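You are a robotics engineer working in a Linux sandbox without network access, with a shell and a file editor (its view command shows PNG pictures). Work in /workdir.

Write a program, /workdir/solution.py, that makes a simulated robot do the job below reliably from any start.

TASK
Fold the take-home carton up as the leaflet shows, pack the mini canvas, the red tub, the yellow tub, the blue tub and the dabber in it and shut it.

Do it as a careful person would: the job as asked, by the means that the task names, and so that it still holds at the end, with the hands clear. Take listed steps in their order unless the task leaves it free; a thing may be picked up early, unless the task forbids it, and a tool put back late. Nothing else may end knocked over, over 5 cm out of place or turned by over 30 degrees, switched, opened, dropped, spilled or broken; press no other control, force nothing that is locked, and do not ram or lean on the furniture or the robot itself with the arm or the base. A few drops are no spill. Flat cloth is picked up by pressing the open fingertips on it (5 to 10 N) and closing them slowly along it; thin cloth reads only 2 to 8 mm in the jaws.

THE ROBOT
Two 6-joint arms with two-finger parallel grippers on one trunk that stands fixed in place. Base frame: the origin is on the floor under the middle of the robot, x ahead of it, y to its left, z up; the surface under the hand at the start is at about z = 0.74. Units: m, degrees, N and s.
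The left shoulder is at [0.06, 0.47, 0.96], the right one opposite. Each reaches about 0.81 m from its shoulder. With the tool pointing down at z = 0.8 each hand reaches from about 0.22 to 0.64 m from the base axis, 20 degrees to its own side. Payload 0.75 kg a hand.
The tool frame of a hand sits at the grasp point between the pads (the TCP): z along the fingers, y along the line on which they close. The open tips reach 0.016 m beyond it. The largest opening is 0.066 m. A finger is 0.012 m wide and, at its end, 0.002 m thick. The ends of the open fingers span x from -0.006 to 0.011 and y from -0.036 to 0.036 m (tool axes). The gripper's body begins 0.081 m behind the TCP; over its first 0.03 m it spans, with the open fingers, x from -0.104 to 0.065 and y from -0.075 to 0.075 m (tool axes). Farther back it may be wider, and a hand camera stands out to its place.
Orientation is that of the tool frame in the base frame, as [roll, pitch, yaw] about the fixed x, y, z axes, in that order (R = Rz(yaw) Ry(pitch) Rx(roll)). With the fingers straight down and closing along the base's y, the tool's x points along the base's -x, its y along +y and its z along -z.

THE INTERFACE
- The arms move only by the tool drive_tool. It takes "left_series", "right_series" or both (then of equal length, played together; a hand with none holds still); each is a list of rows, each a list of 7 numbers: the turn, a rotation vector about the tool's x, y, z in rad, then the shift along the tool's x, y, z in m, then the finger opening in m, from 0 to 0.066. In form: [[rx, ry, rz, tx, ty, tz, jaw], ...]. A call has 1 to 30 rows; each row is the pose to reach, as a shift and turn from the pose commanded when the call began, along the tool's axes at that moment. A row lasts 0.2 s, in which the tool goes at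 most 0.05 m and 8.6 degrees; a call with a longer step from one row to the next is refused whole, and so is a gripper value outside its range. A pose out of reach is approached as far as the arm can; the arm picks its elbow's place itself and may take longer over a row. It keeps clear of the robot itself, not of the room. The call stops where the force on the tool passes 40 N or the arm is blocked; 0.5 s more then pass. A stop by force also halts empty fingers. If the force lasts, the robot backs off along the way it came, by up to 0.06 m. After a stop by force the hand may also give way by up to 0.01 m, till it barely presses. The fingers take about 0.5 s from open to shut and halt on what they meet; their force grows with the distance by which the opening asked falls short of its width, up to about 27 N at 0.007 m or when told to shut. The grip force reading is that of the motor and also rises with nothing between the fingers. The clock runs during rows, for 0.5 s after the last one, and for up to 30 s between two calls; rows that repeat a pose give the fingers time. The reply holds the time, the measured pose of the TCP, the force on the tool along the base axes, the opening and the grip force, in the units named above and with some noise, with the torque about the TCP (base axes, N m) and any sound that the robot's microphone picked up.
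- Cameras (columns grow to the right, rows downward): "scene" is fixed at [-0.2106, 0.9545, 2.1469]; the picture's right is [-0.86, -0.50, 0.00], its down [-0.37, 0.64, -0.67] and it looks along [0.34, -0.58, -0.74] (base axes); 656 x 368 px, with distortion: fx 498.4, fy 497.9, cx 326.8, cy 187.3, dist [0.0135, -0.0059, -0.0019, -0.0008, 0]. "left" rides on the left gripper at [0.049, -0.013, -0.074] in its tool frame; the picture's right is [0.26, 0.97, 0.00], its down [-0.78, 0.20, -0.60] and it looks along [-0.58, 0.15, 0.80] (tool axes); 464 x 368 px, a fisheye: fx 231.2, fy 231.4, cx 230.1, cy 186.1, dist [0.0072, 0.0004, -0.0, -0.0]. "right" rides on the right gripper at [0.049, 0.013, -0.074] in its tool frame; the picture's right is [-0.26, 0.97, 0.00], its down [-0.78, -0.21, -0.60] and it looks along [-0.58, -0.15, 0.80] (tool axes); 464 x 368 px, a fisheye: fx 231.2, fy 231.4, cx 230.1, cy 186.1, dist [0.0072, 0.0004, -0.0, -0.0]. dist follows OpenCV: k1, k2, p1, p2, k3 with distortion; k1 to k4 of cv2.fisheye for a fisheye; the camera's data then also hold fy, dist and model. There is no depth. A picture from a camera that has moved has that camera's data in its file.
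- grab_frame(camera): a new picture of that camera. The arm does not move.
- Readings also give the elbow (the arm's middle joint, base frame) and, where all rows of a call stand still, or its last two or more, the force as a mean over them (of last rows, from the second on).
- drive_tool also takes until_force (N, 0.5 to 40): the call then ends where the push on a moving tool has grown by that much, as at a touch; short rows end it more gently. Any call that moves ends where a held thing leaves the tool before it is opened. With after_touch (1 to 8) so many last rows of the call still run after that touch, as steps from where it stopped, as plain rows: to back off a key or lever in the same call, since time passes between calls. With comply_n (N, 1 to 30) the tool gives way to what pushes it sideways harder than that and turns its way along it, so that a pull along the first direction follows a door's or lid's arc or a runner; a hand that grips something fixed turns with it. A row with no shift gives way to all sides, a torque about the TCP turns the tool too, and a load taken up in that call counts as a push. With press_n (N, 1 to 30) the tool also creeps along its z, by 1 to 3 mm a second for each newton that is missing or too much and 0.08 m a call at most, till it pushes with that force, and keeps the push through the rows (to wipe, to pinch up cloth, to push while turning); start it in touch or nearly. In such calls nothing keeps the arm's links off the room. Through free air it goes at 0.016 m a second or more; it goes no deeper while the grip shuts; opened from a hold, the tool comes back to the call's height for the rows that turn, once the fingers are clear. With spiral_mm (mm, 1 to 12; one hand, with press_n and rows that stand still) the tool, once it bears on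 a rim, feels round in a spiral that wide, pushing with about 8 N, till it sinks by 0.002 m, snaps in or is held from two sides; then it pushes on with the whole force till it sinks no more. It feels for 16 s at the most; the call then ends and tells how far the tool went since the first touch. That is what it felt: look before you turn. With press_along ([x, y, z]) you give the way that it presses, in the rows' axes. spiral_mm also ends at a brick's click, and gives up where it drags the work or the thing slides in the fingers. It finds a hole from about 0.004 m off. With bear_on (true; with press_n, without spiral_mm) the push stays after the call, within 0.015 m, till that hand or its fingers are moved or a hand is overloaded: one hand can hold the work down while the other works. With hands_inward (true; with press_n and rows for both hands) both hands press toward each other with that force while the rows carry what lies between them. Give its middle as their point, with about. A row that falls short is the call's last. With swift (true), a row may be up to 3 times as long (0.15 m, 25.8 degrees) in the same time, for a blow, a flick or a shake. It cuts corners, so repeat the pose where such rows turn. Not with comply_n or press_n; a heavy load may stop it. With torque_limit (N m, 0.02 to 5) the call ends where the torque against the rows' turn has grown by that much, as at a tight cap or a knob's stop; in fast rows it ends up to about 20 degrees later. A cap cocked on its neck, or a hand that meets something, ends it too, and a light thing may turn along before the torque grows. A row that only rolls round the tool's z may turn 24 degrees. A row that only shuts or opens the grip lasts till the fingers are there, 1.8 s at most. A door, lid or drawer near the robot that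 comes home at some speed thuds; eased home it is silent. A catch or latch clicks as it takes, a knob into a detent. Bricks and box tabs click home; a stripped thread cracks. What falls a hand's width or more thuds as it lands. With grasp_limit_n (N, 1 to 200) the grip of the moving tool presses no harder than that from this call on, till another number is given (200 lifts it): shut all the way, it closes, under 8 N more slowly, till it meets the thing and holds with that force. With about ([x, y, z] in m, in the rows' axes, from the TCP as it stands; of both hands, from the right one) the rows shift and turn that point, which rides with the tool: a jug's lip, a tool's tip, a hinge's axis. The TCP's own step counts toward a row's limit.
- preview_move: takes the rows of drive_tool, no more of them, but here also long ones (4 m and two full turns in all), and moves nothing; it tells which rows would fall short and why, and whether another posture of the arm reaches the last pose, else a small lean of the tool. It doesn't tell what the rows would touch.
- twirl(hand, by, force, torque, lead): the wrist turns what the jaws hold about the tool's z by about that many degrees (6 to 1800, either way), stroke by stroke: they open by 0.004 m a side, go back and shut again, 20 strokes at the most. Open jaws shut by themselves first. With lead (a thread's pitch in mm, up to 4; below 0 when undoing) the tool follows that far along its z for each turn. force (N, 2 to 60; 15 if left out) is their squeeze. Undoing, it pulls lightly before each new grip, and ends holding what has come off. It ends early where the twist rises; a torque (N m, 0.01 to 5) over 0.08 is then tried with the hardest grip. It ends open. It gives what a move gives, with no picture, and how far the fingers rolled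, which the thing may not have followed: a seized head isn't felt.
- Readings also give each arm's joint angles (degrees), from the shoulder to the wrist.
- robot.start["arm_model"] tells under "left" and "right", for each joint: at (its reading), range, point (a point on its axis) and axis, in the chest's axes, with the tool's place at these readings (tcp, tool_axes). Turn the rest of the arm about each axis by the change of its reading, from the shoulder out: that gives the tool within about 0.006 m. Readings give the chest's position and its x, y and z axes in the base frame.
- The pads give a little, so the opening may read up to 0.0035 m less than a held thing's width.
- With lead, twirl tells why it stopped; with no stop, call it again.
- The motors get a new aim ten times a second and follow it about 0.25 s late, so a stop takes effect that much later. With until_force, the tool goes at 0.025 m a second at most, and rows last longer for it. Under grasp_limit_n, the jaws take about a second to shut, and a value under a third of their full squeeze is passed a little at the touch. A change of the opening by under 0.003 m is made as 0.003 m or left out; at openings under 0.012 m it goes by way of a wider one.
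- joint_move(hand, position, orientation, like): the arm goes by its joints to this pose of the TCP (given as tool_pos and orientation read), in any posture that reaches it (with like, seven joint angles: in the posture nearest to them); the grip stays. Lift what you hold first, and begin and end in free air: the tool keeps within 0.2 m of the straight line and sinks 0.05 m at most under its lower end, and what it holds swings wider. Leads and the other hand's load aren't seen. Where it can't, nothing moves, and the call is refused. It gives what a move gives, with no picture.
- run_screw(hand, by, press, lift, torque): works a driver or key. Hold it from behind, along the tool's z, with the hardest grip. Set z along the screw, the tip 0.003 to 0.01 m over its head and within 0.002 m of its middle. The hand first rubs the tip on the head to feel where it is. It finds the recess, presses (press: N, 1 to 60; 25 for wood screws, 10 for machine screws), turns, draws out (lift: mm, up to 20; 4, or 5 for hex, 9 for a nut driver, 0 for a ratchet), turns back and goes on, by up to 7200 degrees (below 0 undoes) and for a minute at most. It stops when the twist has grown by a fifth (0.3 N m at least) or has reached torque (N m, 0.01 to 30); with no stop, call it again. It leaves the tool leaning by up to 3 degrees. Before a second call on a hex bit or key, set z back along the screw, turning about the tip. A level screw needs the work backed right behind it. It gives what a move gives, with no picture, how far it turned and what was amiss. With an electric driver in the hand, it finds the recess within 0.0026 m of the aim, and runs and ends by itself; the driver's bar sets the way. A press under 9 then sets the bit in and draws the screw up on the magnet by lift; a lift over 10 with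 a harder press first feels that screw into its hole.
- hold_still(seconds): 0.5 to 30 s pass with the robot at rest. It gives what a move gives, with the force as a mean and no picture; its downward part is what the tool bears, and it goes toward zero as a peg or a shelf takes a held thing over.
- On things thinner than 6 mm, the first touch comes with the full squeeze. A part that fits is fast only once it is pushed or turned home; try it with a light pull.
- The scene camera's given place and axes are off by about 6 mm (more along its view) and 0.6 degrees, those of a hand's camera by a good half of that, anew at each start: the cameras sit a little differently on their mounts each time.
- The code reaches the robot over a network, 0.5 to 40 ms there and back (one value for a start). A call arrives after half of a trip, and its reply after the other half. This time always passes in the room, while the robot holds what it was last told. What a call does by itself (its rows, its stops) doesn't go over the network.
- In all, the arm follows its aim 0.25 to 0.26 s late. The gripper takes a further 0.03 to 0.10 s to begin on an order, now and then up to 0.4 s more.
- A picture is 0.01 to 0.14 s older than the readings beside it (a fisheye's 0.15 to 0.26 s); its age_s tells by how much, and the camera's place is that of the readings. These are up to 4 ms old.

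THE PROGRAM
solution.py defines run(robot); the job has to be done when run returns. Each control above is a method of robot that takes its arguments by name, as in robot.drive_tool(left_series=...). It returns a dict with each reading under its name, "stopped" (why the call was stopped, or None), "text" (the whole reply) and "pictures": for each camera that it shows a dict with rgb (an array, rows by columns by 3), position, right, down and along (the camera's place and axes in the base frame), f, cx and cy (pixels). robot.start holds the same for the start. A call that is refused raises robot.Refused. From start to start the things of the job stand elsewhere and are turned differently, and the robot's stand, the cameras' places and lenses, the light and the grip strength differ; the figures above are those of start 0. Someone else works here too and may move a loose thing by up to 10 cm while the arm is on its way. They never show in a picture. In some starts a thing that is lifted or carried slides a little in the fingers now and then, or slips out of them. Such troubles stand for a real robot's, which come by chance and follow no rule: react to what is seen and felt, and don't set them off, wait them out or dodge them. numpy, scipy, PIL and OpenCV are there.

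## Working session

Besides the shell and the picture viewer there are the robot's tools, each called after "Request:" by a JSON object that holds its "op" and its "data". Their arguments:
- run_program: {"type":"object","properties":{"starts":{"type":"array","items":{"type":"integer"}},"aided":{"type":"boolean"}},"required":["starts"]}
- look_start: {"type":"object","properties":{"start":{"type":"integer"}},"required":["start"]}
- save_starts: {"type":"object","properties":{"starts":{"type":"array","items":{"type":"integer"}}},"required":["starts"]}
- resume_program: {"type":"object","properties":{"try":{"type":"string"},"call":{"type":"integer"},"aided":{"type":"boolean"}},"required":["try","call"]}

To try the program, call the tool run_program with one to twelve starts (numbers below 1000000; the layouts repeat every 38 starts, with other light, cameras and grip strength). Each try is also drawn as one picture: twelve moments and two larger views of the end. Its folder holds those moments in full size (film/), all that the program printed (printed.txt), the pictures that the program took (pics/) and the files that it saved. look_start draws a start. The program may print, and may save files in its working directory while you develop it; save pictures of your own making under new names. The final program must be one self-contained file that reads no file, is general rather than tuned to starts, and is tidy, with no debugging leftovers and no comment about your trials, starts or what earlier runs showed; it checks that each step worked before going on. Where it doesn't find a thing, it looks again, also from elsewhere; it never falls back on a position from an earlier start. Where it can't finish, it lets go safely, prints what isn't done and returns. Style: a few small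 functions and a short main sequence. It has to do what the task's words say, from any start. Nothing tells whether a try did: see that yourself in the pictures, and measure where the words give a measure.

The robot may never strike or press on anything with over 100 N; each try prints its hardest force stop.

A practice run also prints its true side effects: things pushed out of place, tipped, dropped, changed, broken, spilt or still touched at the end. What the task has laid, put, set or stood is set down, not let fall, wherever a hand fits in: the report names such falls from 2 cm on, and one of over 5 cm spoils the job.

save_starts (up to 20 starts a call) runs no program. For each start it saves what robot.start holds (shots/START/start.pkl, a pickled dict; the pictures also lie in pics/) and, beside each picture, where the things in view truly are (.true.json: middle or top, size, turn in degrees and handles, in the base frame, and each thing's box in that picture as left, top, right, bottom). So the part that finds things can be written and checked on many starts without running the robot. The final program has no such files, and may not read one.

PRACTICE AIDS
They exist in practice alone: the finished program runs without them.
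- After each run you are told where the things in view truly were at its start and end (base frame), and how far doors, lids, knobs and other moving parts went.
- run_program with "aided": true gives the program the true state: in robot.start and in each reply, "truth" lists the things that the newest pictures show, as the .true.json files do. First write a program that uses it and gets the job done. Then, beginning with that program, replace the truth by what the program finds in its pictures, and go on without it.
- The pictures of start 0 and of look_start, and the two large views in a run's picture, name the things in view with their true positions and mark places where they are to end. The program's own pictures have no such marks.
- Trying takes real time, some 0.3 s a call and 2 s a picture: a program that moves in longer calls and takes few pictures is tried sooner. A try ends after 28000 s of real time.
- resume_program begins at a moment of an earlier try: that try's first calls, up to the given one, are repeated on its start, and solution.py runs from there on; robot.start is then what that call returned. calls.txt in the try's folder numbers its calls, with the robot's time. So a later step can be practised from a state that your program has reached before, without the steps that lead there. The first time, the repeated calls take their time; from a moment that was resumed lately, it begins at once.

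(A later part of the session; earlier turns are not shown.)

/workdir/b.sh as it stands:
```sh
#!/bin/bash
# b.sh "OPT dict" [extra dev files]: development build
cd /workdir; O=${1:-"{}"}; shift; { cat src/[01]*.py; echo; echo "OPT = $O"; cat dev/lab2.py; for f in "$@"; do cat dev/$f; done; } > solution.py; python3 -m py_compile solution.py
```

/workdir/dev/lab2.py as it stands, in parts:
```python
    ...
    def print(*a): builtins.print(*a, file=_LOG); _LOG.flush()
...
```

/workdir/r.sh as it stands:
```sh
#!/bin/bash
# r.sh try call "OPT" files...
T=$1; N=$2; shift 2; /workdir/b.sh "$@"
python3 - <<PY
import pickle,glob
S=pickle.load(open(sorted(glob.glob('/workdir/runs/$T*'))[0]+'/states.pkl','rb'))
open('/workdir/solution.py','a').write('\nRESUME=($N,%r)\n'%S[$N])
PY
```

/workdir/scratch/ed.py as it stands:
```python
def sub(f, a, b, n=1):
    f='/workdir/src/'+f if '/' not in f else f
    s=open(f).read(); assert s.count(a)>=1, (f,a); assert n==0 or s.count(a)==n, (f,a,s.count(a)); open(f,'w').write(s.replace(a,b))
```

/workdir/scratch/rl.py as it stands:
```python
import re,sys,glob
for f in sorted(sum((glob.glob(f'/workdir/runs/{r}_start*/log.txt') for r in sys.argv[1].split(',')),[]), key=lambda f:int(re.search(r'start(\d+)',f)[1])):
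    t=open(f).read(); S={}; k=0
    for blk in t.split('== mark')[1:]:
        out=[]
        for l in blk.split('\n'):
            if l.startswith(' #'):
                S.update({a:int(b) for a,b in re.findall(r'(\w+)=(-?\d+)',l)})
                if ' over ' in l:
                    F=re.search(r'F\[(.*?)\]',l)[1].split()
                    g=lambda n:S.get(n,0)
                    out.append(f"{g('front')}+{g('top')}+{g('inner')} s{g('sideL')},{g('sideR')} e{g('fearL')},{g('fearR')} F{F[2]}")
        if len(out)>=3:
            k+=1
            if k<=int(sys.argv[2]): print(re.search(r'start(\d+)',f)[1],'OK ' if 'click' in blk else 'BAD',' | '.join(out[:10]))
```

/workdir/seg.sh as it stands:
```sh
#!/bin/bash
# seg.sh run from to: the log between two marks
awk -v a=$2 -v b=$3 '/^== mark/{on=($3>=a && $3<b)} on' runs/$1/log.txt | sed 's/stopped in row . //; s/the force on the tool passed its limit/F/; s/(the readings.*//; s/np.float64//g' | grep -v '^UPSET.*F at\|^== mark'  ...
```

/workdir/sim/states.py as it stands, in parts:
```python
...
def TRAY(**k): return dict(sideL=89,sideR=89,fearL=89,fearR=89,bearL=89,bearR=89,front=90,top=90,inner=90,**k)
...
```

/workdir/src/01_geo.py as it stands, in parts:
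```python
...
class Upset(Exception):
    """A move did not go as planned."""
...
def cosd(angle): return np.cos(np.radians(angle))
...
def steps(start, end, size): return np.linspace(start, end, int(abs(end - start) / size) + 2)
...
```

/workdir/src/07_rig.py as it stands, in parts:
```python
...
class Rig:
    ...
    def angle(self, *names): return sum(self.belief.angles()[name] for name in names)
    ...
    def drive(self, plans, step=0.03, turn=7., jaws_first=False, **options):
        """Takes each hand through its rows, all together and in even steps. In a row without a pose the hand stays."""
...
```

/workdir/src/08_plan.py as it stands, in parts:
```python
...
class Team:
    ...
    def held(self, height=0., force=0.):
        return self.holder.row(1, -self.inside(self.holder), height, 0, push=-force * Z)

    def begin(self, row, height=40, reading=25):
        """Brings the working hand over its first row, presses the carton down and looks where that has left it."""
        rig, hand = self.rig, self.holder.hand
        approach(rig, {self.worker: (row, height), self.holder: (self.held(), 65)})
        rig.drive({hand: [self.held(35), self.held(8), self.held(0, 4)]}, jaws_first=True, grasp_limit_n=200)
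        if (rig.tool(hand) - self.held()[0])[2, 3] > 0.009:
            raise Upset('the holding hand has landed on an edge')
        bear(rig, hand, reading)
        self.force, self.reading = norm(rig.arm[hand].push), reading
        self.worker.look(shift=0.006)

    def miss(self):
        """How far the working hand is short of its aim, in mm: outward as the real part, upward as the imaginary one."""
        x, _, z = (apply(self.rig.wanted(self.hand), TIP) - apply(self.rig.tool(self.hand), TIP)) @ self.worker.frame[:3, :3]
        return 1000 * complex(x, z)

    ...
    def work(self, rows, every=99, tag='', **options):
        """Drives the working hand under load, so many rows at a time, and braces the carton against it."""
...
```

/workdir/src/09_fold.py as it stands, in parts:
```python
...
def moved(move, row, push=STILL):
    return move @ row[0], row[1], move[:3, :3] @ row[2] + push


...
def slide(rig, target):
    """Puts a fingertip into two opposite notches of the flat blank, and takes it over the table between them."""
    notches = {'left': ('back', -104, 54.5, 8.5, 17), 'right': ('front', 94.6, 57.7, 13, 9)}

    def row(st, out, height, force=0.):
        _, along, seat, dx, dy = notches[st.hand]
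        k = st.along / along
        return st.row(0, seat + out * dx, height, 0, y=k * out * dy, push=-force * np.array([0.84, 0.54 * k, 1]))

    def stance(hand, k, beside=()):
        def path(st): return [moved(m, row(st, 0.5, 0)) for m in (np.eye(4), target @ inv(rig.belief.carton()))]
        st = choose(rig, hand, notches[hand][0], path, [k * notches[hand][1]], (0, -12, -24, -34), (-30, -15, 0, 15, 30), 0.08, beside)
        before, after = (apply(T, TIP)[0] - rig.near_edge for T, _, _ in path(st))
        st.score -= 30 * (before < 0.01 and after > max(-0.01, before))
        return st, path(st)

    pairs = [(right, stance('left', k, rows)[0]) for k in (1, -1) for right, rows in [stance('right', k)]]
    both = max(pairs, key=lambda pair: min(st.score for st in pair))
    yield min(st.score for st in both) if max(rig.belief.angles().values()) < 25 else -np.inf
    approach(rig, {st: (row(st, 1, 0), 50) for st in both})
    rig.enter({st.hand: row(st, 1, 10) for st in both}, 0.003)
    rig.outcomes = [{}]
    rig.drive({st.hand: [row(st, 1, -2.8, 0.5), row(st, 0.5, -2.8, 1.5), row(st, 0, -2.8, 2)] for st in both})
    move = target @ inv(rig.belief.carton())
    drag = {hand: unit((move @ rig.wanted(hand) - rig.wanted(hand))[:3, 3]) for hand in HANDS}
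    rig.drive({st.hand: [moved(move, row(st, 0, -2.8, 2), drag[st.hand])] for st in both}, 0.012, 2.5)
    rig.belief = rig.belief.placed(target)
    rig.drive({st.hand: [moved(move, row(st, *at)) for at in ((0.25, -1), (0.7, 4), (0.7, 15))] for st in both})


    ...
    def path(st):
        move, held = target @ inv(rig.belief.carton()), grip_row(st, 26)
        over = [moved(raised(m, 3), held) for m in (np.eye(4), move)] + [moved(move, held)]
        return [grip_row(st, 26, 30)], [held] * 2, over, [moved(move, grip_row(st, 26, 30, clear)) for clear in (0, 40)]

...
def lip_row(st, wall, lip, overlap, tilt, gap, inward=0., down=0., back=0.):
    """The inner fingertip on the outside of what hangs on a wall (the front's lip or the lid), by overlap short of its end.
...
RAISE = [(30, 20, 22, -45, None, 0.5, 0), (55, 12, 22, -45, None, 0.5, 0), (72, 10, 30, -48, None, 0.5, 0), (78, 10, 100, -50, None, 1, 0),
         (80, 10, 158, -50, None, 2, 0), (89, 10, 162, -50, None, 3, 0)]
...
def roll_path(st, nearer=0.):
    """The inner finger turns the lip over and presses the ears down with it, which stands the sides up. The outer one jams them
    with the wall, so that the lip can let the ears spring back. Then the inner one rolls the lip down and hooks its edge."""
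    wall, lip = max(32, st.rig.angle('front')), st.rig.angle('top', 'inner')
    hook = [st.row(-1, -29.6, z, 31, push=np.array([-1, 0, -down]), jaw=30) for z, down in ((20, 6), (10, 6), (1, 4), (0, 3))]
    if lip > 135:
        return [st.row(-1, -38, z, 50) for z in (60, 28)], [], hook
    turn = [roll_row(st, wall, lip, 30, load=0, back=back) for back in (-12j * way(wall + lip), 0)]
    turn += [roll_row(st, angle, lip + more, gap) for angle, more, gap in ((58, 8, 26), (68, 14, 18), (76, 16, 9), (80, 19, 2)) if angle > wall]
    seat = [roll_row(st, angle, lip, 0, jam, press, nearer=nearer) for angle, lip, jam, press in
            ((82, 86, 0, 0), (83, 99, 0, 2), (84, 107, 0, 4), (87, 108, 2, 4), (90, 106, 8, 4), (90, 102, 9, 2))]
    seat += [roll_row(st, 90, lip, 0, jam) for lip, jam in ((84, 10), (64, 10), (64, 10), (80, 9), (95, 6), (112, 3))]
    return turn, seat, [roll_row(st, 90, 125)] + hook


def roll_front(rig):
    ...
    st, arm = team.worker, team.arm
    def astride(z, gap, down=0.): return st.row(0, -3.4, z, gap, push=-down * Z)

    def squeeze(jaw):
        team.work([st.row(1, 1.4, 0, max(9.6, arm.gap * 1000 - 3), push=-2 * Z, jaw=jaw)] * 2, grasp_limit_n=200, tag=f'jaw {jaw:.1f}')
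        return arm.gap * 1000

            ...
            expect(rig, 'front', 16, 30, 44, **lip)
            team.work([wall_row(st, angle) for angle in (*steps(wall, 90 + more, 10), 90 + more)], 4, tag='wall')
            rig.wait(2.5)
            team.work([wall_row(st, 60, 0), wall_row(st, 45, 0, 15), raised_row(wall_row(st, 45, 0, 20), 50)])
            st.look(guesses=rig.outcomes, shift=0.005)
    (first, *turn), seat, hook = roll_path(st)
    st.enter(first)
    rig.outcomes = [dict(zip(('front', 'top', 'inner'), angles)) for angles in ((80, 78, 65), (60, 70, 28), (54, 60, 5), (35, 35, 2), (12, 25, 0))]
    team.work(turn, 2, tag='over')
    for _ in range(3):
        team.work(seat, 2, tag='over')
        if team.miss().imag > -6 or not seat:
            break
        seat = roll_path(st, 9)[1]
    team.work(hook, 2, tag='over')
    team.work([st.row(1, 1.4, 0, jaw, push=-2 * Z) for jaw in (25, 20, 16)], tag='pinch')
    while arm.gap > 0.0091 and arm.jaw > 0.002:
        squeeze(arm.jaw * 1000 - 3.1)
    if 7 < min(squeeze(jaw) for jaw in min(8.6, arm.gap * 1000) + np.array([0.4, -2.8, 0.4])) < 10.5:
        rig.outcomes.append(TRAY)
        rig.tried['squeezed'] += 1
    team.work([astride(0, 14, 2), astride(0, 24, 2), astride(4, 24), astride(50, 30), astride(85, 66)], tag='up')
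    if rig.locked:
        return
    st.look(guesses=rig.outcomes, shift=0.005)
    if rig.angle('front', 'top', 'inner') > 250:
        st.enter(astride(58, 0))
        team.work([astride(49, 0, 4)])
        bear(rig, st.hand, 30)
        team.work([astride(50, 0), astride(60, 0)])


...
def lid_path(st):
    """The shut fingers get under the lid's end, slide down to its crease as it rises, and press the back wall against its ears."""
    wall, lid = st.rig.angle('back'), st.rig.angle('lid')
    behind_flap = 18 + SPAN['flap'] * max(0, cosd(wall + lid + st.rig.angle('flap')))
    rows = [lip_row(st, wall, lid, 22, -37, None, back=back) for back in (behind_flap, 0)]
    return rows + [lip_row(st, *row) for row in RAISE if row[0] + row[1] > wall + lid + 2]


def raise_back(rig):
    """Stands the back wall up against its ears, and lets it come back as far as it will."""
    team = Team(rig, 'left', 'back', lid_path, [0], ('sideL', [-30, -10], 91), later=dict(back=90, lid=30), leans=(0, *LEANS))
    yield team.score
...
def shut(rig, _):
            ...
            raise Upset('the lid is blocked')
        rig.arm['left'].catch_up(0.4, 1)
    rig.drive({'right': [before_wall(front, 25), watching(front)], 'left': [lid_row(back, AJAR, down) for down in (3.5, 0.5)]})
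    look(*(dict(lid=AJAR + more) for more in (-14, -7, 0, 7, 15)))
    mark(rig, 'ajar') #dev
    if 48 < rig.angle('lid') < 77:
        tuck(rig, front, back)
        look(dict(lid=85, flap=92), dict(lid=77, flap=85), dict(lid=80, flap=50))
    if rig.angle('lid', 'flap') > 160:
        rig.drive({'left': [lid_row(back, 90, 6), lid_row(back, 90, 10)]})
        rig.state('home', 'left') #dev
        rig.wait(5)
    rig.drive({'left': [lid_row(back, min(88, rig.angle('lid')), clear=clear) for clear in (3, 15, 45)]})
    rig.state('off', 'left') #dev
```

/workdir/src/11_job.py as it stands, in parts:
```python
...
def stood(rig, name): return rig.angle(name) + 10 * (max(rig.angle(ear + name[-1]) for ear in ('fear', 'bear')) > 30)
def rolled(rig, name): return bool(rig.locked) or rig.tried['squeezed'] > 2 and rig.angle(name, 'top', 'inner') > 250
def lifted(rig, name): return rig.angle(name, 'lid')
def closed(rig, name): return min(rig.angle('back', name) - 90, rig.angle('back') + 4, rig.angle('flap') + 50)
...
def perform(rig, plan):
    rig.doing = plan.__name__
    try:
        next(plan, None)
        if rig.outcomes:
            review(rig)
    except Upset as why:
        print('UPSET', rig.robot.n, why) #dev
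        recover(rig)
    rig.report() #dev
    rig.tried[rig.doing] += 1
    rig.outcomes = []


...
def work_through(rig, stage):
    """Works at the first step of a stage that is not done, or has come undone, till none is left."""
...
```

```bash
cd /workdir; W=190 ./seg.sh 050_start40 315 397; python3 scratch/rl.py 050 2>&1 | tail -20
```

```text
ACT front roll_front 7.7
 stances front r along 0 lean 0 tilt 0 side -1 score 9.0; front l along 0 lean 0 tilt 30 side -1 score 7.7;
 see 318 rl 0.81 0.75x228 0.81x395 top-6
 see 321 r 0.73 0.73x241 top-5
 #325 wall /6 | r [ 2 -122  28] e[2 5 4] F[3 -3 -5] gap 0.0/21 | hold 25 | front=54 top=58 inner=1 | [0.418, -0.075, 0.741] -4.0 0
 #326 wall /6 | r [-2 -105  34] e[-2 -2 -4] F[1 -6 1] gap 0.0/20 | hold 22 | front=79 top=55 fearL=88 fearR=89 | [0.418, -0.075, 0.741] -4.0 0
 #327 wall /7 | r [-0 -97 37] e[-0 1 -1] F[-1 -8 -4] gap 0.0/20 | hold 25 | front=94 top=49 fearL=107 fearR=108 | [0.418, -0.075, 0.741] -4.0 0
 see 330 r 0.72 0.72x96 
 #333 over /7 | r [-1 -122  53] e[-1 6 2] F[-6 -4 5] gap 54.8/0 | hold 23 | front=61 top=62 fearL=81 fearR=80 | [0.418, -0.075, 0.741] -4.0 0
 #334 over /7 | r [-1 -96 49] e[-1 2 -2] F[-6 -4 5] gap 47.2/0 | hold 22 | front=76 top=69 fearL=92 fearR=93 | [0.418, -0.075, 0.741] -4.0 0
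 #335 over /7 | r [-0 -96 51] e[-0 -3 -0] F[-2 -2 -4] gap 41.2/0 | hold 24 | top=71 inner=3 fearL=93 fearR=95 | [0.418, -0.075, 0.741] -4.0 0
 #336 over /7 | r [1 -91 46] e[1 -2 -1] F[-1 -1 9] gap 32.8/3 | hold 20 | front=84 top=85 sideL=85 fearL=109 fearR=111 | [0.418, -0.076, 0.741] -4.0 0
 #337 over /9 | r [1 -92 44] e[1 -5 -1] F[-8 -12 27] gap 28.4/1 | hold 24 | front=82 top=94 inner=10 sideL=92 fearL=106 fearR=107 | [0.418, -0.076, 0.741] -4.0 0
 #338 over /9 | r [1 -85 44] e[1 -1 -1] F[7 -3 8] gap 30.4/5 | hold 27 | front=90 top=90 inner=6 fearR=113 | [0.418, -0.076, 0.741] -4.0 0
 #339 over /9 | r [-10 -85 43] e[-9 -0 -8] F[3 -12  6] gap 45.6/4 | hold 27 | top=70 inner=3 sideL=89 fearL=96 fearR=95 | [0.418, -0.076, 0.741] -4.0 0
 #340 over /9 | r [-8 -84 40] e[-8 -1 -7] F[-2 -12  1] gap 39.2/5 | hold 26 | top=85 | [0.418, -0.076, 0.741] -4.0 0
   !! 341 (right hand): the held thing left the tool; 
 #342 over /9 | r [-3 -85 40] e[-3 -1 -3] F[-8 -10  1] gap 29.6/3 | hold 15 | top=97 inner=14 fearL=92 fearR=92 | [0.418, -0.076, 0.741] -4.0 0
 #343 over /12 | r [-1 -85 20] e[-1 -3 -2] F[-6 -6 7] gap 29.2/2 | hold 19 | top=98 inner=48 | [0.418, -0.076, 0.741] -4.0 0
 #344 over /14 | r [-0 -85  5] e[-0 -2 1] F[-9 -13 15] gap 30.0/4 | hold 21 | inner=55 fearR=90 | [0.418, -0.076, 0.741] -4.0 0
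 #345 over /15 | r [0 -84  4] e[0 -2 2] F[-1 -6 18] gap 29.6/4 | hold 23 | fearL=90 | [0.419, -0.075, 0.741] -4.0 0
 #346 pinch /15 | r [0 -89  5] e[0 0 2] F[9 7 -2] gap 19.6/22 | hold 23 | front=89 top=81 inner=85 | [0.419, -0.075, 0.741] -4.0 0
 #347 jaw 12.9 /15 | r [0 -92  5] e[0 -2 2] F[2 2 -2] gap 14.4/10 | hold 24 | top=72 inner=100 | [0.419, -0.075, 0.741] -4.0 0
 #349 jaw 9.8 /15 | r [0 -94  5] e[1 -2 2] F[4 3 -2] gap 8.4/23 | hold 26 | inner=109 | [0.419, -0.075, 0.741] -4.0 0
 #350 jaw 8.8 /15 | r [-0 -94  5] e[0 -1 2] F[7 6 0] gap 10.0/6 | hold 24 | top=70 | [0.419, -0.075, 0.741] -4.0 0
 #351 jaw 5.6 /15 | r [-0 -94  5] e[-0 -1 2] F[5 6 0] gap 10.0/5 | hold 24 | | [0.419, -0.075, 0.741] -4.0 0
 #352 jaw 8.8 /15 | r [-0 -94  5] e[-0 -1 2] F[4 5 0] gap 10.0/6 | hold 25 | | [0.419, -0.075, 0.741] -4.0 0
 #353 up /15 | r [0 -93 87] e[1 -0 -1] F[-1 -0 -5] gap 65.6/0 | hold 24 | | [0.419, -0.075, 0.741] -4.0 0
 see 354 r 0.53 0.53x102 front-4 top+13 inner-12
 see 354 r 0.74 0.74x81 top+13 inner-17
 see 363 lr 0.85 0.87x154 0.85x246 front-4 top+12 inner-15
  -> 363 t=465 [ 0.419 -0.071] -5 front=86(90) top=82(70) inner=93(108) sideL=88(88) fearL=91(90) sideR=87(nan) fearR=91(90)
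ACT front roll_front 6.0
 stances front r along 0 lean -8 tilt 0 side -1 score 14.0; front l along -40 lean 30 tilt 0 side 1 score 6.0;
 see 366 rl 0.77 0.65x119 0.77x270 front-4 top+13 inner-16
 see 371 r 0.68 0.68x121 front-4 top+13 inner-17
 #374 over /17 | r [-3 -86 32] e[2 -2 1] F[2 3 3] gap 50.0/0 | hold 24 | | [0.416, -0.071, 0.741] -4.0 0
 #375 over /17 | r [-5 -90  9] e[0 -8 -5] F[2 -2 10] gap 28.4/2 | hold 25 | top=71 inner=84 | [0.416, -0.071, 0.741] -4.0 0
 #376 over /17 | r [-3 -88  8] e[2 -6 5] F[-14 -21 19] gap 31.2/5 | hold 25 | inner=80 | [0.416, -0.071, 0.741] -4.0 0
 #377 pinch /17 | r [-3 -95  9] e[2 -5 5] F[4 2 5] gap 17.2/13 | hold 25 | top=73 inner=96 | [0.416, -0.071, 0.741] -4.0 0
 #378 jaw 12.9 /17 | r [-4 -96  8] e[1 -5 5] F[5 2 5] gap 15.2/12 | hold 26 | inner=100 | [0.416, -0.071, 0.741] -4.0 0
 #379 jaw 9.8 /17 | r [-3 -97  8] e[2 -6 5] F[4 2 7] gap 11.6/10 | hold 26 | top=70 inner=106 | [0.416, -0.071, 0.741] -4.0 0
 #380 jaw 6.7 /17 | r [-3 -98  8] e[2 -5 5] F[4 2 7] gap 9.6/14 | hold 25 | inner=109 | [0.416, -0.071, 0.741] -4.0 0
 #381 jaw 3.6 /17 | r [-3 -99  9] e[2 -6 5] F[4 2 7] gap 8.4/26 | hold 26 | | [0.416, -0.071, 0.741] -4.0 0
 #382 jaw 8.8 /17 | r [-2 -98  8] e[3 -5 5] F[4 1 4] gap 10.0/13 | hold 25 | | [0.417, -0.07, 0.741] -4.0 0
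 #383 jaw 5.6 /17 | r [-2 -98  8] e[3 -5 5] F[4 1 6] gap 8.8/14 | hold 26 | | [0.417, -0.07, 0.741] -4.0 0
 #384 jaw 8.8 /17 | r [-3 -97  9] e[2 -5 5] F[1 -2 4] gap 10.0/12 | hold 24 | | [0.417, -0.07, 0.741] -4.0 0
 #385 up /17 | r [-3 -95 88] e[2 -2 -1] F[1 -1 -6] gap 65.6/0 | hold 26 | | [0.417, -0.07, 0.741] -4.0 0
 see 386 r 0.83 0.83x59 top+19 inner-19 fearR+4
 see 397 lr 0.82 0.89x212 0.82x315 front-4 top+16 inner-17 fearR+5
  -> 397 t=504 [ 0.416 -0.068] -4 top=86(70) inner=91(108)
Traceback (most recent call last):
  File "/workdir/scratch/rl.py", line 15, in <module>
    if k<=int(sys.argv[2]): print(re.search(r'start(\d+)',f)[1],'OK ' if 'click' in blk else 'BAD',' | '.join(out[:10]))
              ~~~~~~~~^^^
IndexError: list index out of range
```

```bash
cd /workdir; grep -n "heard" runs/050_start40/log.txt | cut -c1-200; echo; for s in 41 42 43 46 50 52 57; do awk '/^ACT front roll_front/{on=1} /^DONE 0/{on=0} on' runs/050_start$s/log.txt | grep -E "pinch|jaw|heard|^  ->" | cut -c1-150 | sed 's/ | \[0\.[0-9]*, .*//; s/ | hold [0-9]*//'; echo; done | head -90; cat scratch/rl.py
```

```text
428:   !! 684 heard: click, click

 #335 pinch /16 | r [1 -88  4] e[1 2 1] F[6 3 2] gap 21.0/18 | front=89 top=84 inner=80 sideL=89 fearL=90 sideR=89 fearR=90
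 #336 jaw 12.9 /16 | r [1 -91  4] e[1 -2 1] F[4 1 4] gap 14.8/12 | top=72 inner=100
   !! 338 heard: click, click
 #338 jaw 9.8 /16 | r [1 -94  4] e[1 -2 1] F[3 1 -0] gap 12.6/0 | top=82 inner=97
 #339 jaw 6.7 /17 | r [1 -94  4] e[1 -0 1] F[10 3 -0] gap 8.4/16 |
 #340 jaw 8.8 /17 | r [1 -94  4] e[1 -1 1] F[2 2 -1] gap 12.9/1 |
 #341 jaw 5.6 /17 | r [0 -94  4] e[0 -1 1] F[7 2 0] gap 8.4/19 |
 #342 jaw 8.8 /17 | r [0 -94  4] e[0 -1 1] F[6 2 -1] gap 12.6/0 | top=84 inner=96
  -> 347 t=447 [ 0.461 -0.119] 15 front=88(89) top=91(84) inner=90(95) sideL=90(89) fearL=90(90) sideR=89(89) fearR=90(90)

 #350 pinch /16 | r [2 -90  3] e[1 0 0] F[8 5 -2] gap 17.5/21 | front=89 top=77 inner=92
   !! 352 heard: click, click
 #352 jaw 12.9 /17 | r [1 -94  3] e[1 -4 0] F[6 3 -3] gap 12.5/0 | top=80 inner=98
 #353 jaw 9.8 /17 | r [0 -94  3] e[0 -1 -0] F[8 5 -4] gap 9.5/1 |
 #354 jaw 6.7 /17 | r [0 -94  3] e[0 -1 -0] F[9 7 -0] gap 8.5/18 |
 #355 jaw 8.9 /17 | r [1 -94  3] e[0 -1 -0] F[3 0 -1] gap 12.4/0 |
 #356 jaw 5.7 /17 | r [1 -94  3] e[0 -1 -0] F[0 0 1] gap 8.4/22 | top=82
 #357 jaw 8.9 /17 | r [1 -94  3] e[1 -0 -0] F[0 1 1] gap 9.6/3 |
  -> 362 t=473 [ 0.41  -0.097] 6 front=89(89) top=90(82) inner=91(97) sideL=89(89) fearL=90(90) sideR=88(nan) fearR=90(90)

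  -> 334 t=421 [ 0.41  -0.114] -5 front=32(24) top=52(61) sideR=74(nan)
 #363 pinch /10 | r [-8 -87  6] e[-3 3 3] F[3 5 8] gap 23.1/27 | front=89 top=90 inner=71 fearL=90 fearR=90
 #364 jaw 12.9 /10 | r [-7 -89  6] e[-2 -1 3] F[-8 -6 13] gap 19.2/29 | top=81 inner=86
 #365 jaw 9.8 /10 | r [-8 -93  6] e[-3 -3 3] F[-1 1 10] gap 11.9/16 | top=70 inner=106 sideL=88
 #366 jaw 6.7 /10 | r [-8 -94  6] e[-3 -1 3] F[1 2 11] gap 8.4/20 | top=74
   !! 367 heard: click, click
 #367 jaw 8.8 /10 | r [-8 -94  6] e[-3 -1 3] F[-2 -1 1] gap 9.8/3 | top=81 inner=99
 #368 jaw 5.6 /10 | r [-8 -94  6] e[-3 -1 3] F[3 2 1] gap 8.4/22 |
 #369 jaw 8.8 /10 | r [-8 -94  6] e[-3 -1 3] F[1 1 1] gap 9.8/3 |
  -> 374 t=473 [ 0.411 -0.116] -4 front=91(89) top=90(82) inner=90(97) sideL=88(89) fearL=90(90) sideR=91(nan) fearR=90(90)

 #334 pinch /13 | r [-3 -88  7] e[2 2 3] F[7 7 1] gap 24.8/18 | front=89 top=96 inner=64
 #335 jaw 12.9 /13 | r [-3 -88  7] e[2 -1 3] F[-9 -9 7] gap 24.8/17 |
 #336 jaw 9.8 /13 | r [-3 -88  7] e[2 -1 3] F[-8 -10  6] gap 24.8/17 |
 #337 jaw 6.7 /13 | r [-3 -88  6] e[2 -1 3] F[-8 -9 6] gap 24.6/18 |
 #338 jaw 3.6 /14 | r [-3 -88  7] e[2 -1 3] F[-8 -9 7] gap 24.4/17 | inner=65
 #339 jaw 0.5 /14 | r [-3 -88  7] e[2 -1 3] F[-7 -9 6] gap 24.4/17 |
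 #340 jaw 9.0 /14 | r [-3 -88  7] e[2 -1 3] F[-6 -9 6] gap 24.4/17 | top=94
 #341 jaw 5.8 /14 | r [-3 -88  7] e[2 -1 3] F[-5 -7 6] gap 24.3/17 |
 #342 jaw 9.0 /14 | r [-3 -88  7] e[2 -1 3] F[0 -3 6] gap 24.1/21 | inner=67
  -> 348 t=450 [ 0.414 -0.052] -6 front=56(51) top=80(59) inner=12(38)
 #371 pinch /16 | r [-2 -84  4] e[-2 6 2] F[8 10 -2] gap 20.6/15 | front=89 top=83 inner=82
 #372 jaw 12.9 /16 | r [-3 -86  4] e[-4 3 2] F[-3 -1 -3] gap 16.3/12 | top=75 inner=96
 #373 jaw 9.8 /16 | r [-3 -89  4] e[-3 3 2] F[4 8 0] gap 10.0/5 | top=70 inner=109
 #374 jaw 6.7 /16 | r [-3 -89  4] e[-3 4 2] F[4 8 0] gap 8.9/10 | top=72
 #375 jaw 9.0 /16 | r [-3 -89  4] e[-3 4 2] F[-0 4 0] gap 9.3/3 | top=78 inner=102
 #376 jaw 5.8 /16 | r [-3 -89  4] e[-3 4 2] F[1 5 -0] gap 8.7/13 |
   !! 377 heard: click, click
 #377 jaw 9.0 /16 | r [-2 -89  4] e[-3 4 1] F[3 6 0] gap 9.3/3 | top=80 inner=100
  -> 382 t=492 [ 0.411 -0.053] -5 front=91(90) top=91(80) inner=91(99) sideL=90(89) fearL=90(90) sideR=88(nan) fearR=90(90)

 #311 pinch /13 | r [-2 -84  7] e[-2 6 4] F[3 6 1] gap 24.0/25 | front=89 top=92 inner=69 sideL=90
 #312 jaw 12.9 /13 | r [-2 -87  6] e[-2 2 4] F[-9 -8 6] gap 19.0/26 | top=80 inner=87
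 #313 jaw 9.8 /13 | r [-2 -87  6] e[-1 4 4] F[3 4 3] gap 18.5/25 | inner=89
 #314 jaw 6.7 /13 | r [-2 -87  6] e[-2 4 4] F[1 3 2] gap 17.5/22 | top=76 inner=93
 #315 jaw 3.6 /13 | r [-1 -89  6] e[-1 3 4] F[2 3 4] gap 15.0/16 | top=73 inner=99
 #316 jaw 0.5 /13 | r [-1 -92  6] e[-1 1 4] F[1 3 4] gap 8.5/20 | inner=109
 #317 jaw 8.9 /13 | r [-0 -92  6] e[-0 2 4] F[2 4 3] gap 9.0/9 |
 #318 jaw 5.7 /13 | r [-0 -92  6] e[-0 2 4] F[2 2 2] gap 8.5/19 |
 #319 jaw 8.9 /13 | r [-0 -92  6] e[0 2 4] F[0 1 1] gap 11.8/2 | top=77 inner=102
  -> 332 t=426 [ 0.407 -0.09 ] -7 front=96(90) top=87(78) inner=89(100) flap=5(nan) sideL=89(89) fearL=89(90) sideR=89(89) fearR=89(90)
 #346 pinch /16 | r [-5 -91  0] e[-0 0 -2] F[7 7 -4] gap 16.0/0 |
 #347 jaw 12.9 /16 | r [-5 -91  1] e[-1 1 -2] F[7 8 -4] gap 13.0/0 |
 #348 jaw 9.8 /16 | r [-6 -91  1] e[-1 3 -2] F[7 9 -6] gap 8.8/10 |
   !! 349 heard: click, click
 #349 jaw 9.0 /16 | r [-6 -91  1] e[-1 3 -2] F[8 9 -4] gap 8.8/14 | top=80
 #350 jaw 5.8 /16 | r [-6 -91  1] e[-1 3 -2] F[7 8 1] gap 8.8/14 |
 #351 jaw 9.0 /16 | r [-6 -91  1] e[-1 3 -2] F[7 9 0] gap 9.2/3 |
  -> 356 t=452 [ 0.408 -0.089] -6 front=87(90) top=90(80) inner=91(99)

 #295 pinch /16 | r [-4 -90  7] e[1 0 4] F[6 6 1] gap 19.2/24 | front=89 top=81 inner=86 sideR=89
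 #296 jaw 12.9 /16 | r [-4 -92  7] e[1 -2 4] F[1 1 2] gap 14.7/12 | top=72 inner=100
 #297 jaw 9.8 /16 | r [-5 -94  7] e[1 -1 4] F[4 4 2] gap 11.7/10 | top=70 inner=106
 #298 jaw 6.7 /16 | r [-4 -95  7] e[1 -1 4] F[4 3 4] gap 9.0/14 | top=77 inner=103
   !! 299 heard: click, click
 #299 jaw 9.0 /16 | r [-4 -95  7] e[1 -1 4] F[2 1 3] gap 9.6/3 | top=81 inner=99
 #300 jaw 5.8 /16 | r [-4 -95  7] e[1 -1 4] F[2 2 2] gap 8.4/17 |
 #301 jaw 9.0 /16 | r [-3 -95  7] e[2 -1 4] F[1 1 1] gap 9.9/3 |
  -> 306 t=395 [ 0.415 -0.089] -6 front=91(89) top=90(82) inner=91(97) sideL=90(89) fearL=90(90) sideR=88(89) fearR=90(90)

 #312 pinch /13 | r [-4 -88  7] e[1 2 3] F[7 6 1] gap 23.3/20 | front=89 top=91 inner=70
 #313 jaw 12.9 /13 | r [-4 -92  7] e[1 -4 2] F[-8 -10  7] gap 15.1/15 | top=73 inner=98 sideR=88
 #315 jaw 9.8 /13 | r [-3 -95  7] e[2 -3 3] F[-0 -1 1] gap 10.3/1 | top=78 inner=101
 #316 jaw 6.7 /13 | r [-3 -95  7] e[2 -2 3] F[7 5 1] gap 8.6/14 |
   !! 317 heard: click, click
 #317 jaw 9.0 /13 | r [-3 -95  7] e[2 -2 3] F[2 2 1] gap 8.6/14 | top=81
 #318 jaw 5.8 /13 | r [-3 -95  7] e[2 -2 3] F[3 2 -0] gap 8.4/19 | inner=99
 #319 jaw 9.0 /13 | r [-3 -95  7] e[2 -2 3] F[-4 -3 -1] gap 8.6/14 |
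  -> 324 t=416 [ 0.411 -0.071] -4 front=90(90) top=90(81) inner=91(98) sideL=89(89) fearL=90(90) sideR=90(nan) fearR=90(90)

import re,sys,glob
for f in sorted(sum((glob.glob(f'/workdir/runs/{r}_start*/log.txt') for r in sys.argv[1].split(',')),[]), key=lambda f:int(re.search(r'start(\d+)',f)[1])):
    t=open(f).read(); S={}; k=0
    for blk in t.split('== mark')[1:]:
        out=[]
        for l in blk.split('\n'):
            if l.startswith(' #'):
                S.update({a:int(b) for a,b in re.findall(r'(\w+)=(-?\d+)',l)})
                if ' over ' in l:
                    F=re.search(r'F\[(.*?)\]',l)[1].split()
                    g=lambda n:S.get(n,0)
                    out.append(f"{g('front')}+{g('top')}+{g('inner')} s{g('sideL')},{g('sideR')} e{g('fearL')},{g('fearR')} F{F[2]}")
        if len(out)>=3:
            k+=1
            if k<=int(sys.argv[2]): print(re.search(r'start(\d+)',f)[1],'OK ' if 'click' in blk else 'BAD',' | '.join(out[:10]))
```

```bash
cd /workdir; for f in runs/04[0-9]_start*/log.txt runs/050_start*/log.txt; do awk -v f=$f '/^ACT|^MOVE/{a=$2" "$3; n[a]++} /^ *#/{t=$2} /^ see/{t="see"} /heard.*click/{print a, n[a], "after", t}' $f; done | sort | uniq -c | sort -rn
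```

```text
     17 front roll_front 1 after jaw
      6 front roll_front 1 after see
      5 front roll_front 2 after jaw
      2 front roll_front 4 after jaw
      2 front roll_front 3 after jaw
      1 front roll_front 6 after see
      1 front roll_front 3 after see
      1 front roll_front 2 after see
      1 front roll_front 2 after over
      1 front roll_front 11 after jaw
      1 front roll_front 1 after pinch
      1 back raise_back 1 after see
```

```bash
cd /workdir; cat > scratch/e.py <<'E'
import sys; sys.path.insert(0,'scratch')
from ed import sub
sub('09_fold.py', '''    def row(st, out, height, force=0.):
        _, along, seat, dx, dy = notches[st.hand]
        k = st.along / along
        return st.row(0, seat + out * dx, height, 0, y=k * out * dy, push=-force * np.array([0.84, 0.54 * k, 1]))
''', '''    def row(st, out, height, force=0., tilt=0.):
        _, along, seat, dx, dy = notches[st.hand]
        k = st.along / along
        return st.row(0, seat + out * dx, height, 0, tilt, -force * np.array([0.84, 0.54 * k, 1]), k * out * dy)
''')
sub('09_fold.py', '''    rig.drive({st.hand: [moved(move, row(st, *at)) for at in ((0.25, -1), (0.7, 4), (0.7, 15))] for st in both})
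''', '''    rocking_free = [(0.25, -1), (0.7, 4), (0.7, 8, 0, 14), (0.7, 8, 0, -8), (0.7, 12, 0, 10), (0.7, 16)]
    rig.drive({st.hand: [moved(move, row(st, *at)) for at in rocking_free] for st in both}, turn=5)
''')
sub('08_plan.py', '''        rig.drive({hand: [self.held(35), self.held(8), self.held(0, 4)]}, jaws_first=True, grasp_limit_n=200)
''', '''        landing = [self.held(height) for height in (35, 15, 9, 5, 2)] + [self.held(0, force) for force in (1, 2.5, 4)]
        rig.drive({hand: landing}, jaws_first=True, grasp_limit_n=200)
''')
sub('11_job.py', '''    rig.tried[rig.doing] += 1
    rig.outcomes = []''', '''    rig.tried[rig.doing] += bool(rig.outcomes)
    rig.outcomes = []''')
sub('11_job.py', '''def lifted(rig, name): return rig.angle(name, 'lid')''', '''def lifted(rig, name): return rig.angle(name) + min(15, rig.angle('lid'))''')
sub('11_job.py', "rig.tried['squeezed'] > 2", "rig.tried['squeezed'] > 3")
sub('09_fold.py', '''    """The shut fingers get under the lid's end, slide down to its crease as it rises, and press the back wall against its ears."""
    wall, lid = st.rig.angle('back'), st.rig.angle('lid')
    behind_flap = 18 + SPAN['flap'] * max(0, cosd(wall + lid + st.rig.angle('flap')))
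    rows = [lip_row(st, wall, lid, 22, -37, None, back=back) for back in (behind_flap, 0)]
    return rows + [lip_row(st, *row) for row in RAISE if row[0] + row[1] > wall + lid + 2]
''', '''    """The shut fingers get under the lid's end, slide down to its crease as it rises, and press the back wall against its ears.
    If the lid has bent instead of the wall, they slide down first and lift the wall from there."""
    wall, lid = st.rig.angle('back'), st.rig.angle('lid')
    behind_flap = 18 + SPAN['flap'] * max(0, cosd(wall + lid + st.rig.angle('flap')))
    rows = [row for row in RAISE if row[0] + row[1] > wall + lid + 2]
    if lid > wall + 18:
        rows = [(wall, angle + lip - wall, *rest) for angle, lip, *rest in rows[:-2]]
        rows += [(angle, 88 - angle, 148, -48, None, 1.5) for angle in steps(wall, 70, 15)] + RAISE[-2:]
    return [lip_row(st, wall, lid, 22, -37, None, back=back) for back in (behind_flap, 0)] + [lip_row(st, *row) for row in rows]
''')
sub('09_fold.py', "    if rig.angle('lid', 'flap') > 160:", "    if rig.angle('lid', 'flap') > 160 or rig.angle('back', 'lid') > 174:")
sub('09_fold.py', "[st.row(-1, -38, z, 50) for z in (60, 28)], [], hook", "[st.row(-1, -38, z, 62) for z in (60, 28)], [], hook")
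sub('09_fold.py', '''    team.work(turn, 2, tag='over')
''', '''    team.work(turn, 2, tag='over')
    if team.miss().imag < -14:
        raise Upset('a finger has landed on the front wall')
''')
sub('09_fold.py', '''    def astride(z, gap, down=0.): return st.row(0, -3.4, z, gap, push=-down * Z)

    def squeeze(jaw):
        team.work([st.row(1, 1.4, 0, max(9.6, arm.gap * 1000 - 3), push=-2 * Z, jaw=jaw)] * 2, grasp_limit_n=200, tag=f'jaw {jaw:.1f}')
''', '''    def astride(z, gap, down=0.): return st.row(0, -3.4 if gap else -5.4, z, gap, push=-down * Z)

    def squeeze(jaw, tilt=0.):
        team.work([st.row(1, 1.4, 0, max(9.6, arm.gap * 1000 - 3), tilt, -2 * Z, jaw=jaw)] * 2, grasp_limit_n=200, tag=f'jaw {jaw:.1f} {tilt}')
''')
sub('09_fold.py', '''        rig.tried['squeezed'] += 1
''', '''        rig.tried['squeezed'] += 1
        for tilt, jaw in itertools.product((4, 8, -3, 6), (5, 9)):
            if not rig.locked:
                squeeze(jaw, tilt)
''')
E
python3 scratch/e.py; ./r.sh 050_start40 363 "dict(log=1,upto='wingR')"
```

```text
(no output)
```

Request:
{"op": "resume_program", "data": {"try": "050_start40", "call": 363, "aided": true}}

```text
start 40: the program ran to its end; ended at 495 s after 27 calls; force stops 2, the hardest at 40 N; side effects: none; picture: runs/052_start40/film.png
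truly, at the start (base frame, m): take-home carton middle [0.442, -0.051, 0.741], turned -16.0 degrees; mini canvas middle [0.51, -0.366, 0.754], turned 70.0 degrees; take-home carton inside top [0.443, -0.049, 0.743], turned -16.0 degrees; red tub middle [0.523, 0.503, 0.756], turned 144.0 degrees; yellow tub middle [0.481, 0.445, 0.756], turned -176.0 degrees; blue tub middle [0.438, 0.387, 0.756], turned -136.0 degrees; dabber middle [0.617, -0.409, 0.754], turned 160.0 degrees; take-home carton left lid wing middle [0.406, 0.208, 0.741], turned to 0.0 degrees (shut 90.0, open 0.0); take-home carton left back ear middle [0.364, 0.096, 0.741], turned to 0.0 degrees (shut 90.0, open 0.0); take-home carton lid middle [0.507, 0.177, 0.741], turned to 0.0 degrees (shut 90.0, open 0.0); take-home carton left front ear middle [0.298, -0.137, 0.741], turned to -0.0 degrees (shut 90.0, open 0.0); take-home carton left side middle [0.331, -0.019, 0.741], turned to 0.0 degrees (shut 90.0, open 0.0); take-home carton front wall middle [0.409, -0.167, 0.741], turned to -0.0 degrees (shut 90.0, open 0.0); take-home carton wall top middle [0.402, -0.193, 0.741], turned to -0.0 degrees (shut 90.0, open 0.0); take-home carton back wall middle [0.475, 0.065, 0.741], turned to -0.0 degrees (shut 90.0, open 0.0); take-home carton lid flap middle [0.537, 0.283, 0.741], turned to 0.0 degrees (shut 90.0, open 0.0)
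truly, at the end (base frame, m): take-home carton middle [0.417, -0.067, 0.741], turned -4.0 degrees; mini canvas middle [0.51, -0.38, 0.754], turned 74.0 degrees; take-home carton inside top [0.417, -0.066, 0.743], turned -4.0 degrees; red tub middle [0.519, 0.503, 0.756], turned 139.0 degrees; yellow tub middle [0.472, 0.448, 0.756], turned 179.0 degrees; blue tub middle [0.426, 0.393, 0.756], turned -141.0 degrees; dabber middle [0.619, -0.416, 0.754], turned 164.0 degrees; take-home carton wall top middle [0.411, -0.161, 0.79], turned to 80.3 degrees (shut 90.0, open 0.0); take-home carton inner wall middle [0.412, -0.157, 0.767], turned to 98.7 degrees (shut 90.0, open 0.0); take-home carton front wall middle [0.411, -0.164, 0.766], turned to 89.5 degrees (shut 90.0, open 0.0); take-home carton right back ear middle [0.488, 0.018, 0.766], turned to 96.8 degrees (shut 90.0, open 0.0); take-home carton left front ear middle [0.349, -0.157, 0.766], turned to 89.6 degrees (shut 90.0, open 0.0); take-home carton left back ear middle [0.358, 0.027, 0.766], turned to 95.7 degrees (shut 90.0, open 0.0); take-home carton back wall middle [0.425, 0.053, 0.742], turned to 0.0 degrees (shut 90.0, open 0.0); take-home carton right side middle [0.509, -0.073, 0.766], turned to 88.7 degrees (shut 90.0, open 0.0); take-home carton left side middle [0.325, -0.062, 0.766], turned to 88.7 degrees (shut 90.0, open 0.0)
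truly, parts that move: take-home carton left lid wing turns from 90 (shut) to 0 (open) degrees: 0 at the start, 0 to 0 on the way, 0 at the end; take-home carton left back ear turns from 90 (shut) to 0 (open) degrees: 0 at the start, -14.4 to 172 on the way, 95.7 at the end; take-home carton lid turns from 90 (shut) to 0 (open) degrees: 0 at the start, -0.5 to 0.1 on the way, -0.2 at the end; take-home carton left front ear turns from 90 (shut) to 0 (open) degrees: -0 at the start, -14.4 to 147.3 on the way, 89.6 at the end; take-home carton left side turns from 90 (shut) to 0 (open) degrees: 0 at the start, -0.8 to 141.4 on the way, 88.7 at the end; take-home carton front wall turns from 90 (shut) to 0 (open) degrees: -0 at the start, -0 to 94.5 on the way, 89.5 at the end; take-home carton wall top turns from 90 (shut) to 0 (open) degrees: -0 at the start, -0.4 to 103.4 on the way, 80.3 at the end; take-home carton back wall turns from 90 (shut) to 0 (open) degrees: -0 at the start, -0.2 to 0.6 on the way, 0 at the end
```

```bash
cd /workdir; W=190 ./seg.sh 052_start40 0 999
```

```text
ACT front roll_front 9.7
 stances front r along 0 lean 0 tilt 0 side -1 score 12.2; front l along 0 lean 0 tilt 30 side -1 score 9.7;
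 see 366 rl 0.82 0.77x100 0.82x226 front-4 top+14 inner-16
 see 371 r 0.64 0.64x94 front-4 top+14 inner-17
 see 371 r 0.65 0.65x94 front-4 top+14 inner-17
 #374 over /16 | r [-2 -86 30] e[-2 3 -1] F[0 1 3] gap 62.0/0 | hold 25 | sideR=88 | [0.418, -0.073, 0.741] -4.0 0
 #375 over /16 | r [-1 -92  7] e[-1 -9 -6] F[-8 -14 14] gap 28.8/6 | hold 25 | top=71 inner=83 | [0.418, -0.073, 0.741] -4.0 0
 #376 over /16 | r [0 -91  7] e[1 -8 4] F[-14 -20 19] gap 28.8/5 | hold 24 | | [0.419, -0.072, 0.741] -4.0 0
 #377 pinch /16 | r [1 -96  6] e[2 -6 4] F[4 2 5] gap 16.0/11 | hold 28 | top=73 inner=98 | [0.419, -0.072, 0.741] -3.0 0
 #378 jaw 12.9 0.0 /16 | r [1 -97  6] e[2 -5 4] F[5 2 5] gap 15.2/12 | hold 28 | | [0.419, -0.072, 0.741] -3.0 0
 #380 jaw 9.8 0.0 /16 | r [2 -98  7] e[3 -7 4] F[0 -2 3] gap 12.0/7 | hold 26 | top=77 inner=102 | [0.42, -0.072, 0.741] -3.0 0
 #381 jaw 6.7 0.0 /16 | r [ 3 -100  7] e[3 -7 4] F[4 3 5] gap 8.4/17 | hold 25 | | [0.42, -0.072, 0.741] -3.0 0
 #382 jaw 8.8 0.0 /16 | r [3 -98  7] e[3 -5 4] F[4 1 2] gap 11.2/4 | hold 26 | | [0.42, -0.071, 0.741] -3.0 0
 #383 jaw 5.6 0.0 /16 | r [ 3 -100  7] e[3 -6 4] F[2 1 4] gap 8.8/16 | hold 26 | top=80 | [0.42, -0.071, 0.741] -3.0 0
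 #384 jaw 8.8 0.0 /16 | r [2 -99  6] e[2 -6 4] F[1 -2 4] gap 10.0/5 | hold 25 | inner=99 | [0.42, -0.071, 0.741] -3.0 0
   !! 385 heard: click, click
 #385 jaw 5.0 4 /16 | r [ 2 -100  7] e[2 -6 5] F[-8 -11 12] gap 10.4/7 | hold 24 | | [0.42, -0.071, 0.741] -3.0 0
 #386 up /16 | r [-1 -95 87] e[-1 -2 -1] F[-0 -1 -5] gap 66.0/0 | hold 25 | | [0.42, -0.071, 0.741] -3.0 0
 see 390 lr 0.87 0.89x145 0.87x221 top+9 inner-8
  -> 390 t=494 [ 0.42  -0.069] -4 front=90(90) top=90(80) inner=91(99) sideR=92(89)
DONE 0 494
```

```bash
cd /workdir; cat > dev/t_from.py <<'E'
def main(g):
    g.locked = TRAY
    for k in OPT['stages']:
        for x in STAGES[k]: g.bars.pop(x, None)
        work_through(g, STAGES[k]); print('DONE', k, round(g.robot.clock))
    print('FINISHED')
E
./r.sh 050_start45 643 "dict(log=1,stages=[2,3,4],until=1150)" t_from.py
```

```text
(no output)
```

Request:
{"op": "resume_program", "data": {"try": "050_start45", "call": 643, "aided": true}}

```text
start 45: the program ran to its end; ended at 1163 s after 308 calls; force stops 6, the hardest at 44 N; side effects: none; picture: runs/053_start45/film.png
truly, at the start (base frame, m): take-home carton middle [0.465, -0.055, 0.741], turned 29.0 degrees; mini canvas middle [0.42, -0.318, 0.754], turned 60.0 degrees; take-home carton inside top [0.464, -0.053, 0.743], turned 29.0 degrees; red tub middle [0.566, 0.543, 0.756], turned 127.0 degrees; yellow tub middle [0.508, 0.499, 0.756], turned 167.0 degrees; blue tub middle [0.451, 0.455, 0.756], turned -153.0 degrees; dabber middle [0.518, -0.379, 0.754], turned 150.0 degrees; take-home carton left side middle [0.364, -0.111, 0.741], turned to 0.0 degrees (shut 90.0, open 0.0); take-home carton left back ear middle [0.305, -0.007, 0.741], turned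 to 0.0 degrees (shut 90.0, open 0.0); take-home carton back wall middle [0.406, 0.05, 0.741], turned to -0.0 degrees (shut 90.0, open 0.0); take-home carton left front ear middle [0.424, -0.218, 0.741], turned to -0.0 degrees (shut 90.0, open 0.0); take-home carton front wall middle [0.524, -0.16, 0.741], turned to -0.0 degrees (shut 90.0, open 0.0); take-home carton left lid wing middle [0.255, 0.102, 0.741], turned to 0.0 degrees (shut 90.0, open 0.0); take-home carton wall top middle [0.537, -0.184, 0.741], turned to -0.0 degrees (shut 90.0, open 0.0); take-home carton right lid wing middle [0.44, 0.206, 0.741], turned to 0.0 degrees (shut 90.0, open 0.0); tub board middle [0.507, 0.488, 0.749], turned 127.0 degrees
truly, at the end (base frame, m): take-home carton middle [0.385, -0.089, 0.741], turned 9.0 degrees; mini canvas middle [0.36, -0.128, 0.751], turned -171.0 degrees; take-home carton inside top [0.385, -0.087, 0.743], turned 9.0 degrees; red tub middle [0.384, -0.065, 0.753], turned 26.0 degrees; yellow tub middle [0.336, -0.059, 0.753], turned 86.0 degrees; blue tub middle [0.433, -0.051, 0.753], turned 165.0 degrees; dabber middle [0.436, -0.117, 0.751], turned -83.0 degrees; take-home carton lid flap middle [0.363, 0.057, 0.941], turned to 66.7 degrees (shut 90.0, open 0.0); take-home carton lid middle [0.362, 0.063, 0.84], turned to 74.5 degrees (shut 90.0, open 0.0); take-home carton left lid wing middle [0.28, 0.033, 0.845], turned to 95.1 degrees (shut 90.0, open 0.0); take-home carton left front ear middle [0.337, -0.191, 0.766], turned to 89.6 degrees (shut 90.0, open 0.0); take-home carton wall top middle [0.399, -0.182, 0.79], turned to 86.0 degrees (shut 90.0, open 0.0); take-home carton right lid wing middle [0.448, 0.058, 0.845], turned to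 96.5 degrees (shut 90.0, open 0.0); take-home carton left side middle [0.294, -0.103, 0.766], turned to 89.0 degrees (shut 90.0, open 0.0); take-home carton inner wall middle [0.398, -0.178, 0.766], turned to 93.1 degrees (shut 90.0, open 0.0); take-home carton front wall middle [0.399, -0.185, 0.766], turned to 89.4 degrees (shut 90.0, open 0.0)
truly, parts that move: take-home carton left side turns from 90 (shut) to 0 (open) degrees: 0 at the start, 0 to 142.3 on the way, 89 at the end; take-home carton left back ear turns from 90 (shut) to 0 (open) degrees: 0 at the start, -16.9 to 172 on the way, 167.3 at the end; take-home carton back wall turns from 90 (shut) to 0 (open) degrees: -0 at the start, -0.3 to 28.1 on the way, 11.6 at the end; take-home carton left front ear turns from 90 (shut) to 0 (open) degrees: -0 at the start, -16.9 to 140.5 on the way, 89.6 at the end; take-home carton front wall turns from 90 (shut) to 0 (open) degrees: -0 at the start, -0 to 93.6 on the way, 89.4 at the end; take-home carton left lid wing turns from 90 (shut) to 0 (open) degrees: 0 at the start, 0 to 172 on the way, 95.1 at the end; take-home carton wall top turns from 90 (shut) to 0 (open) degrees: -0 at the start, -0.4 to 98.4 on the way, 86 at the end; take-home carton right lid wing turns from 90 (shut) to 0 (open) degrees: 0 at the start, 0 to 172 on the way, 96.5 at the end
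```

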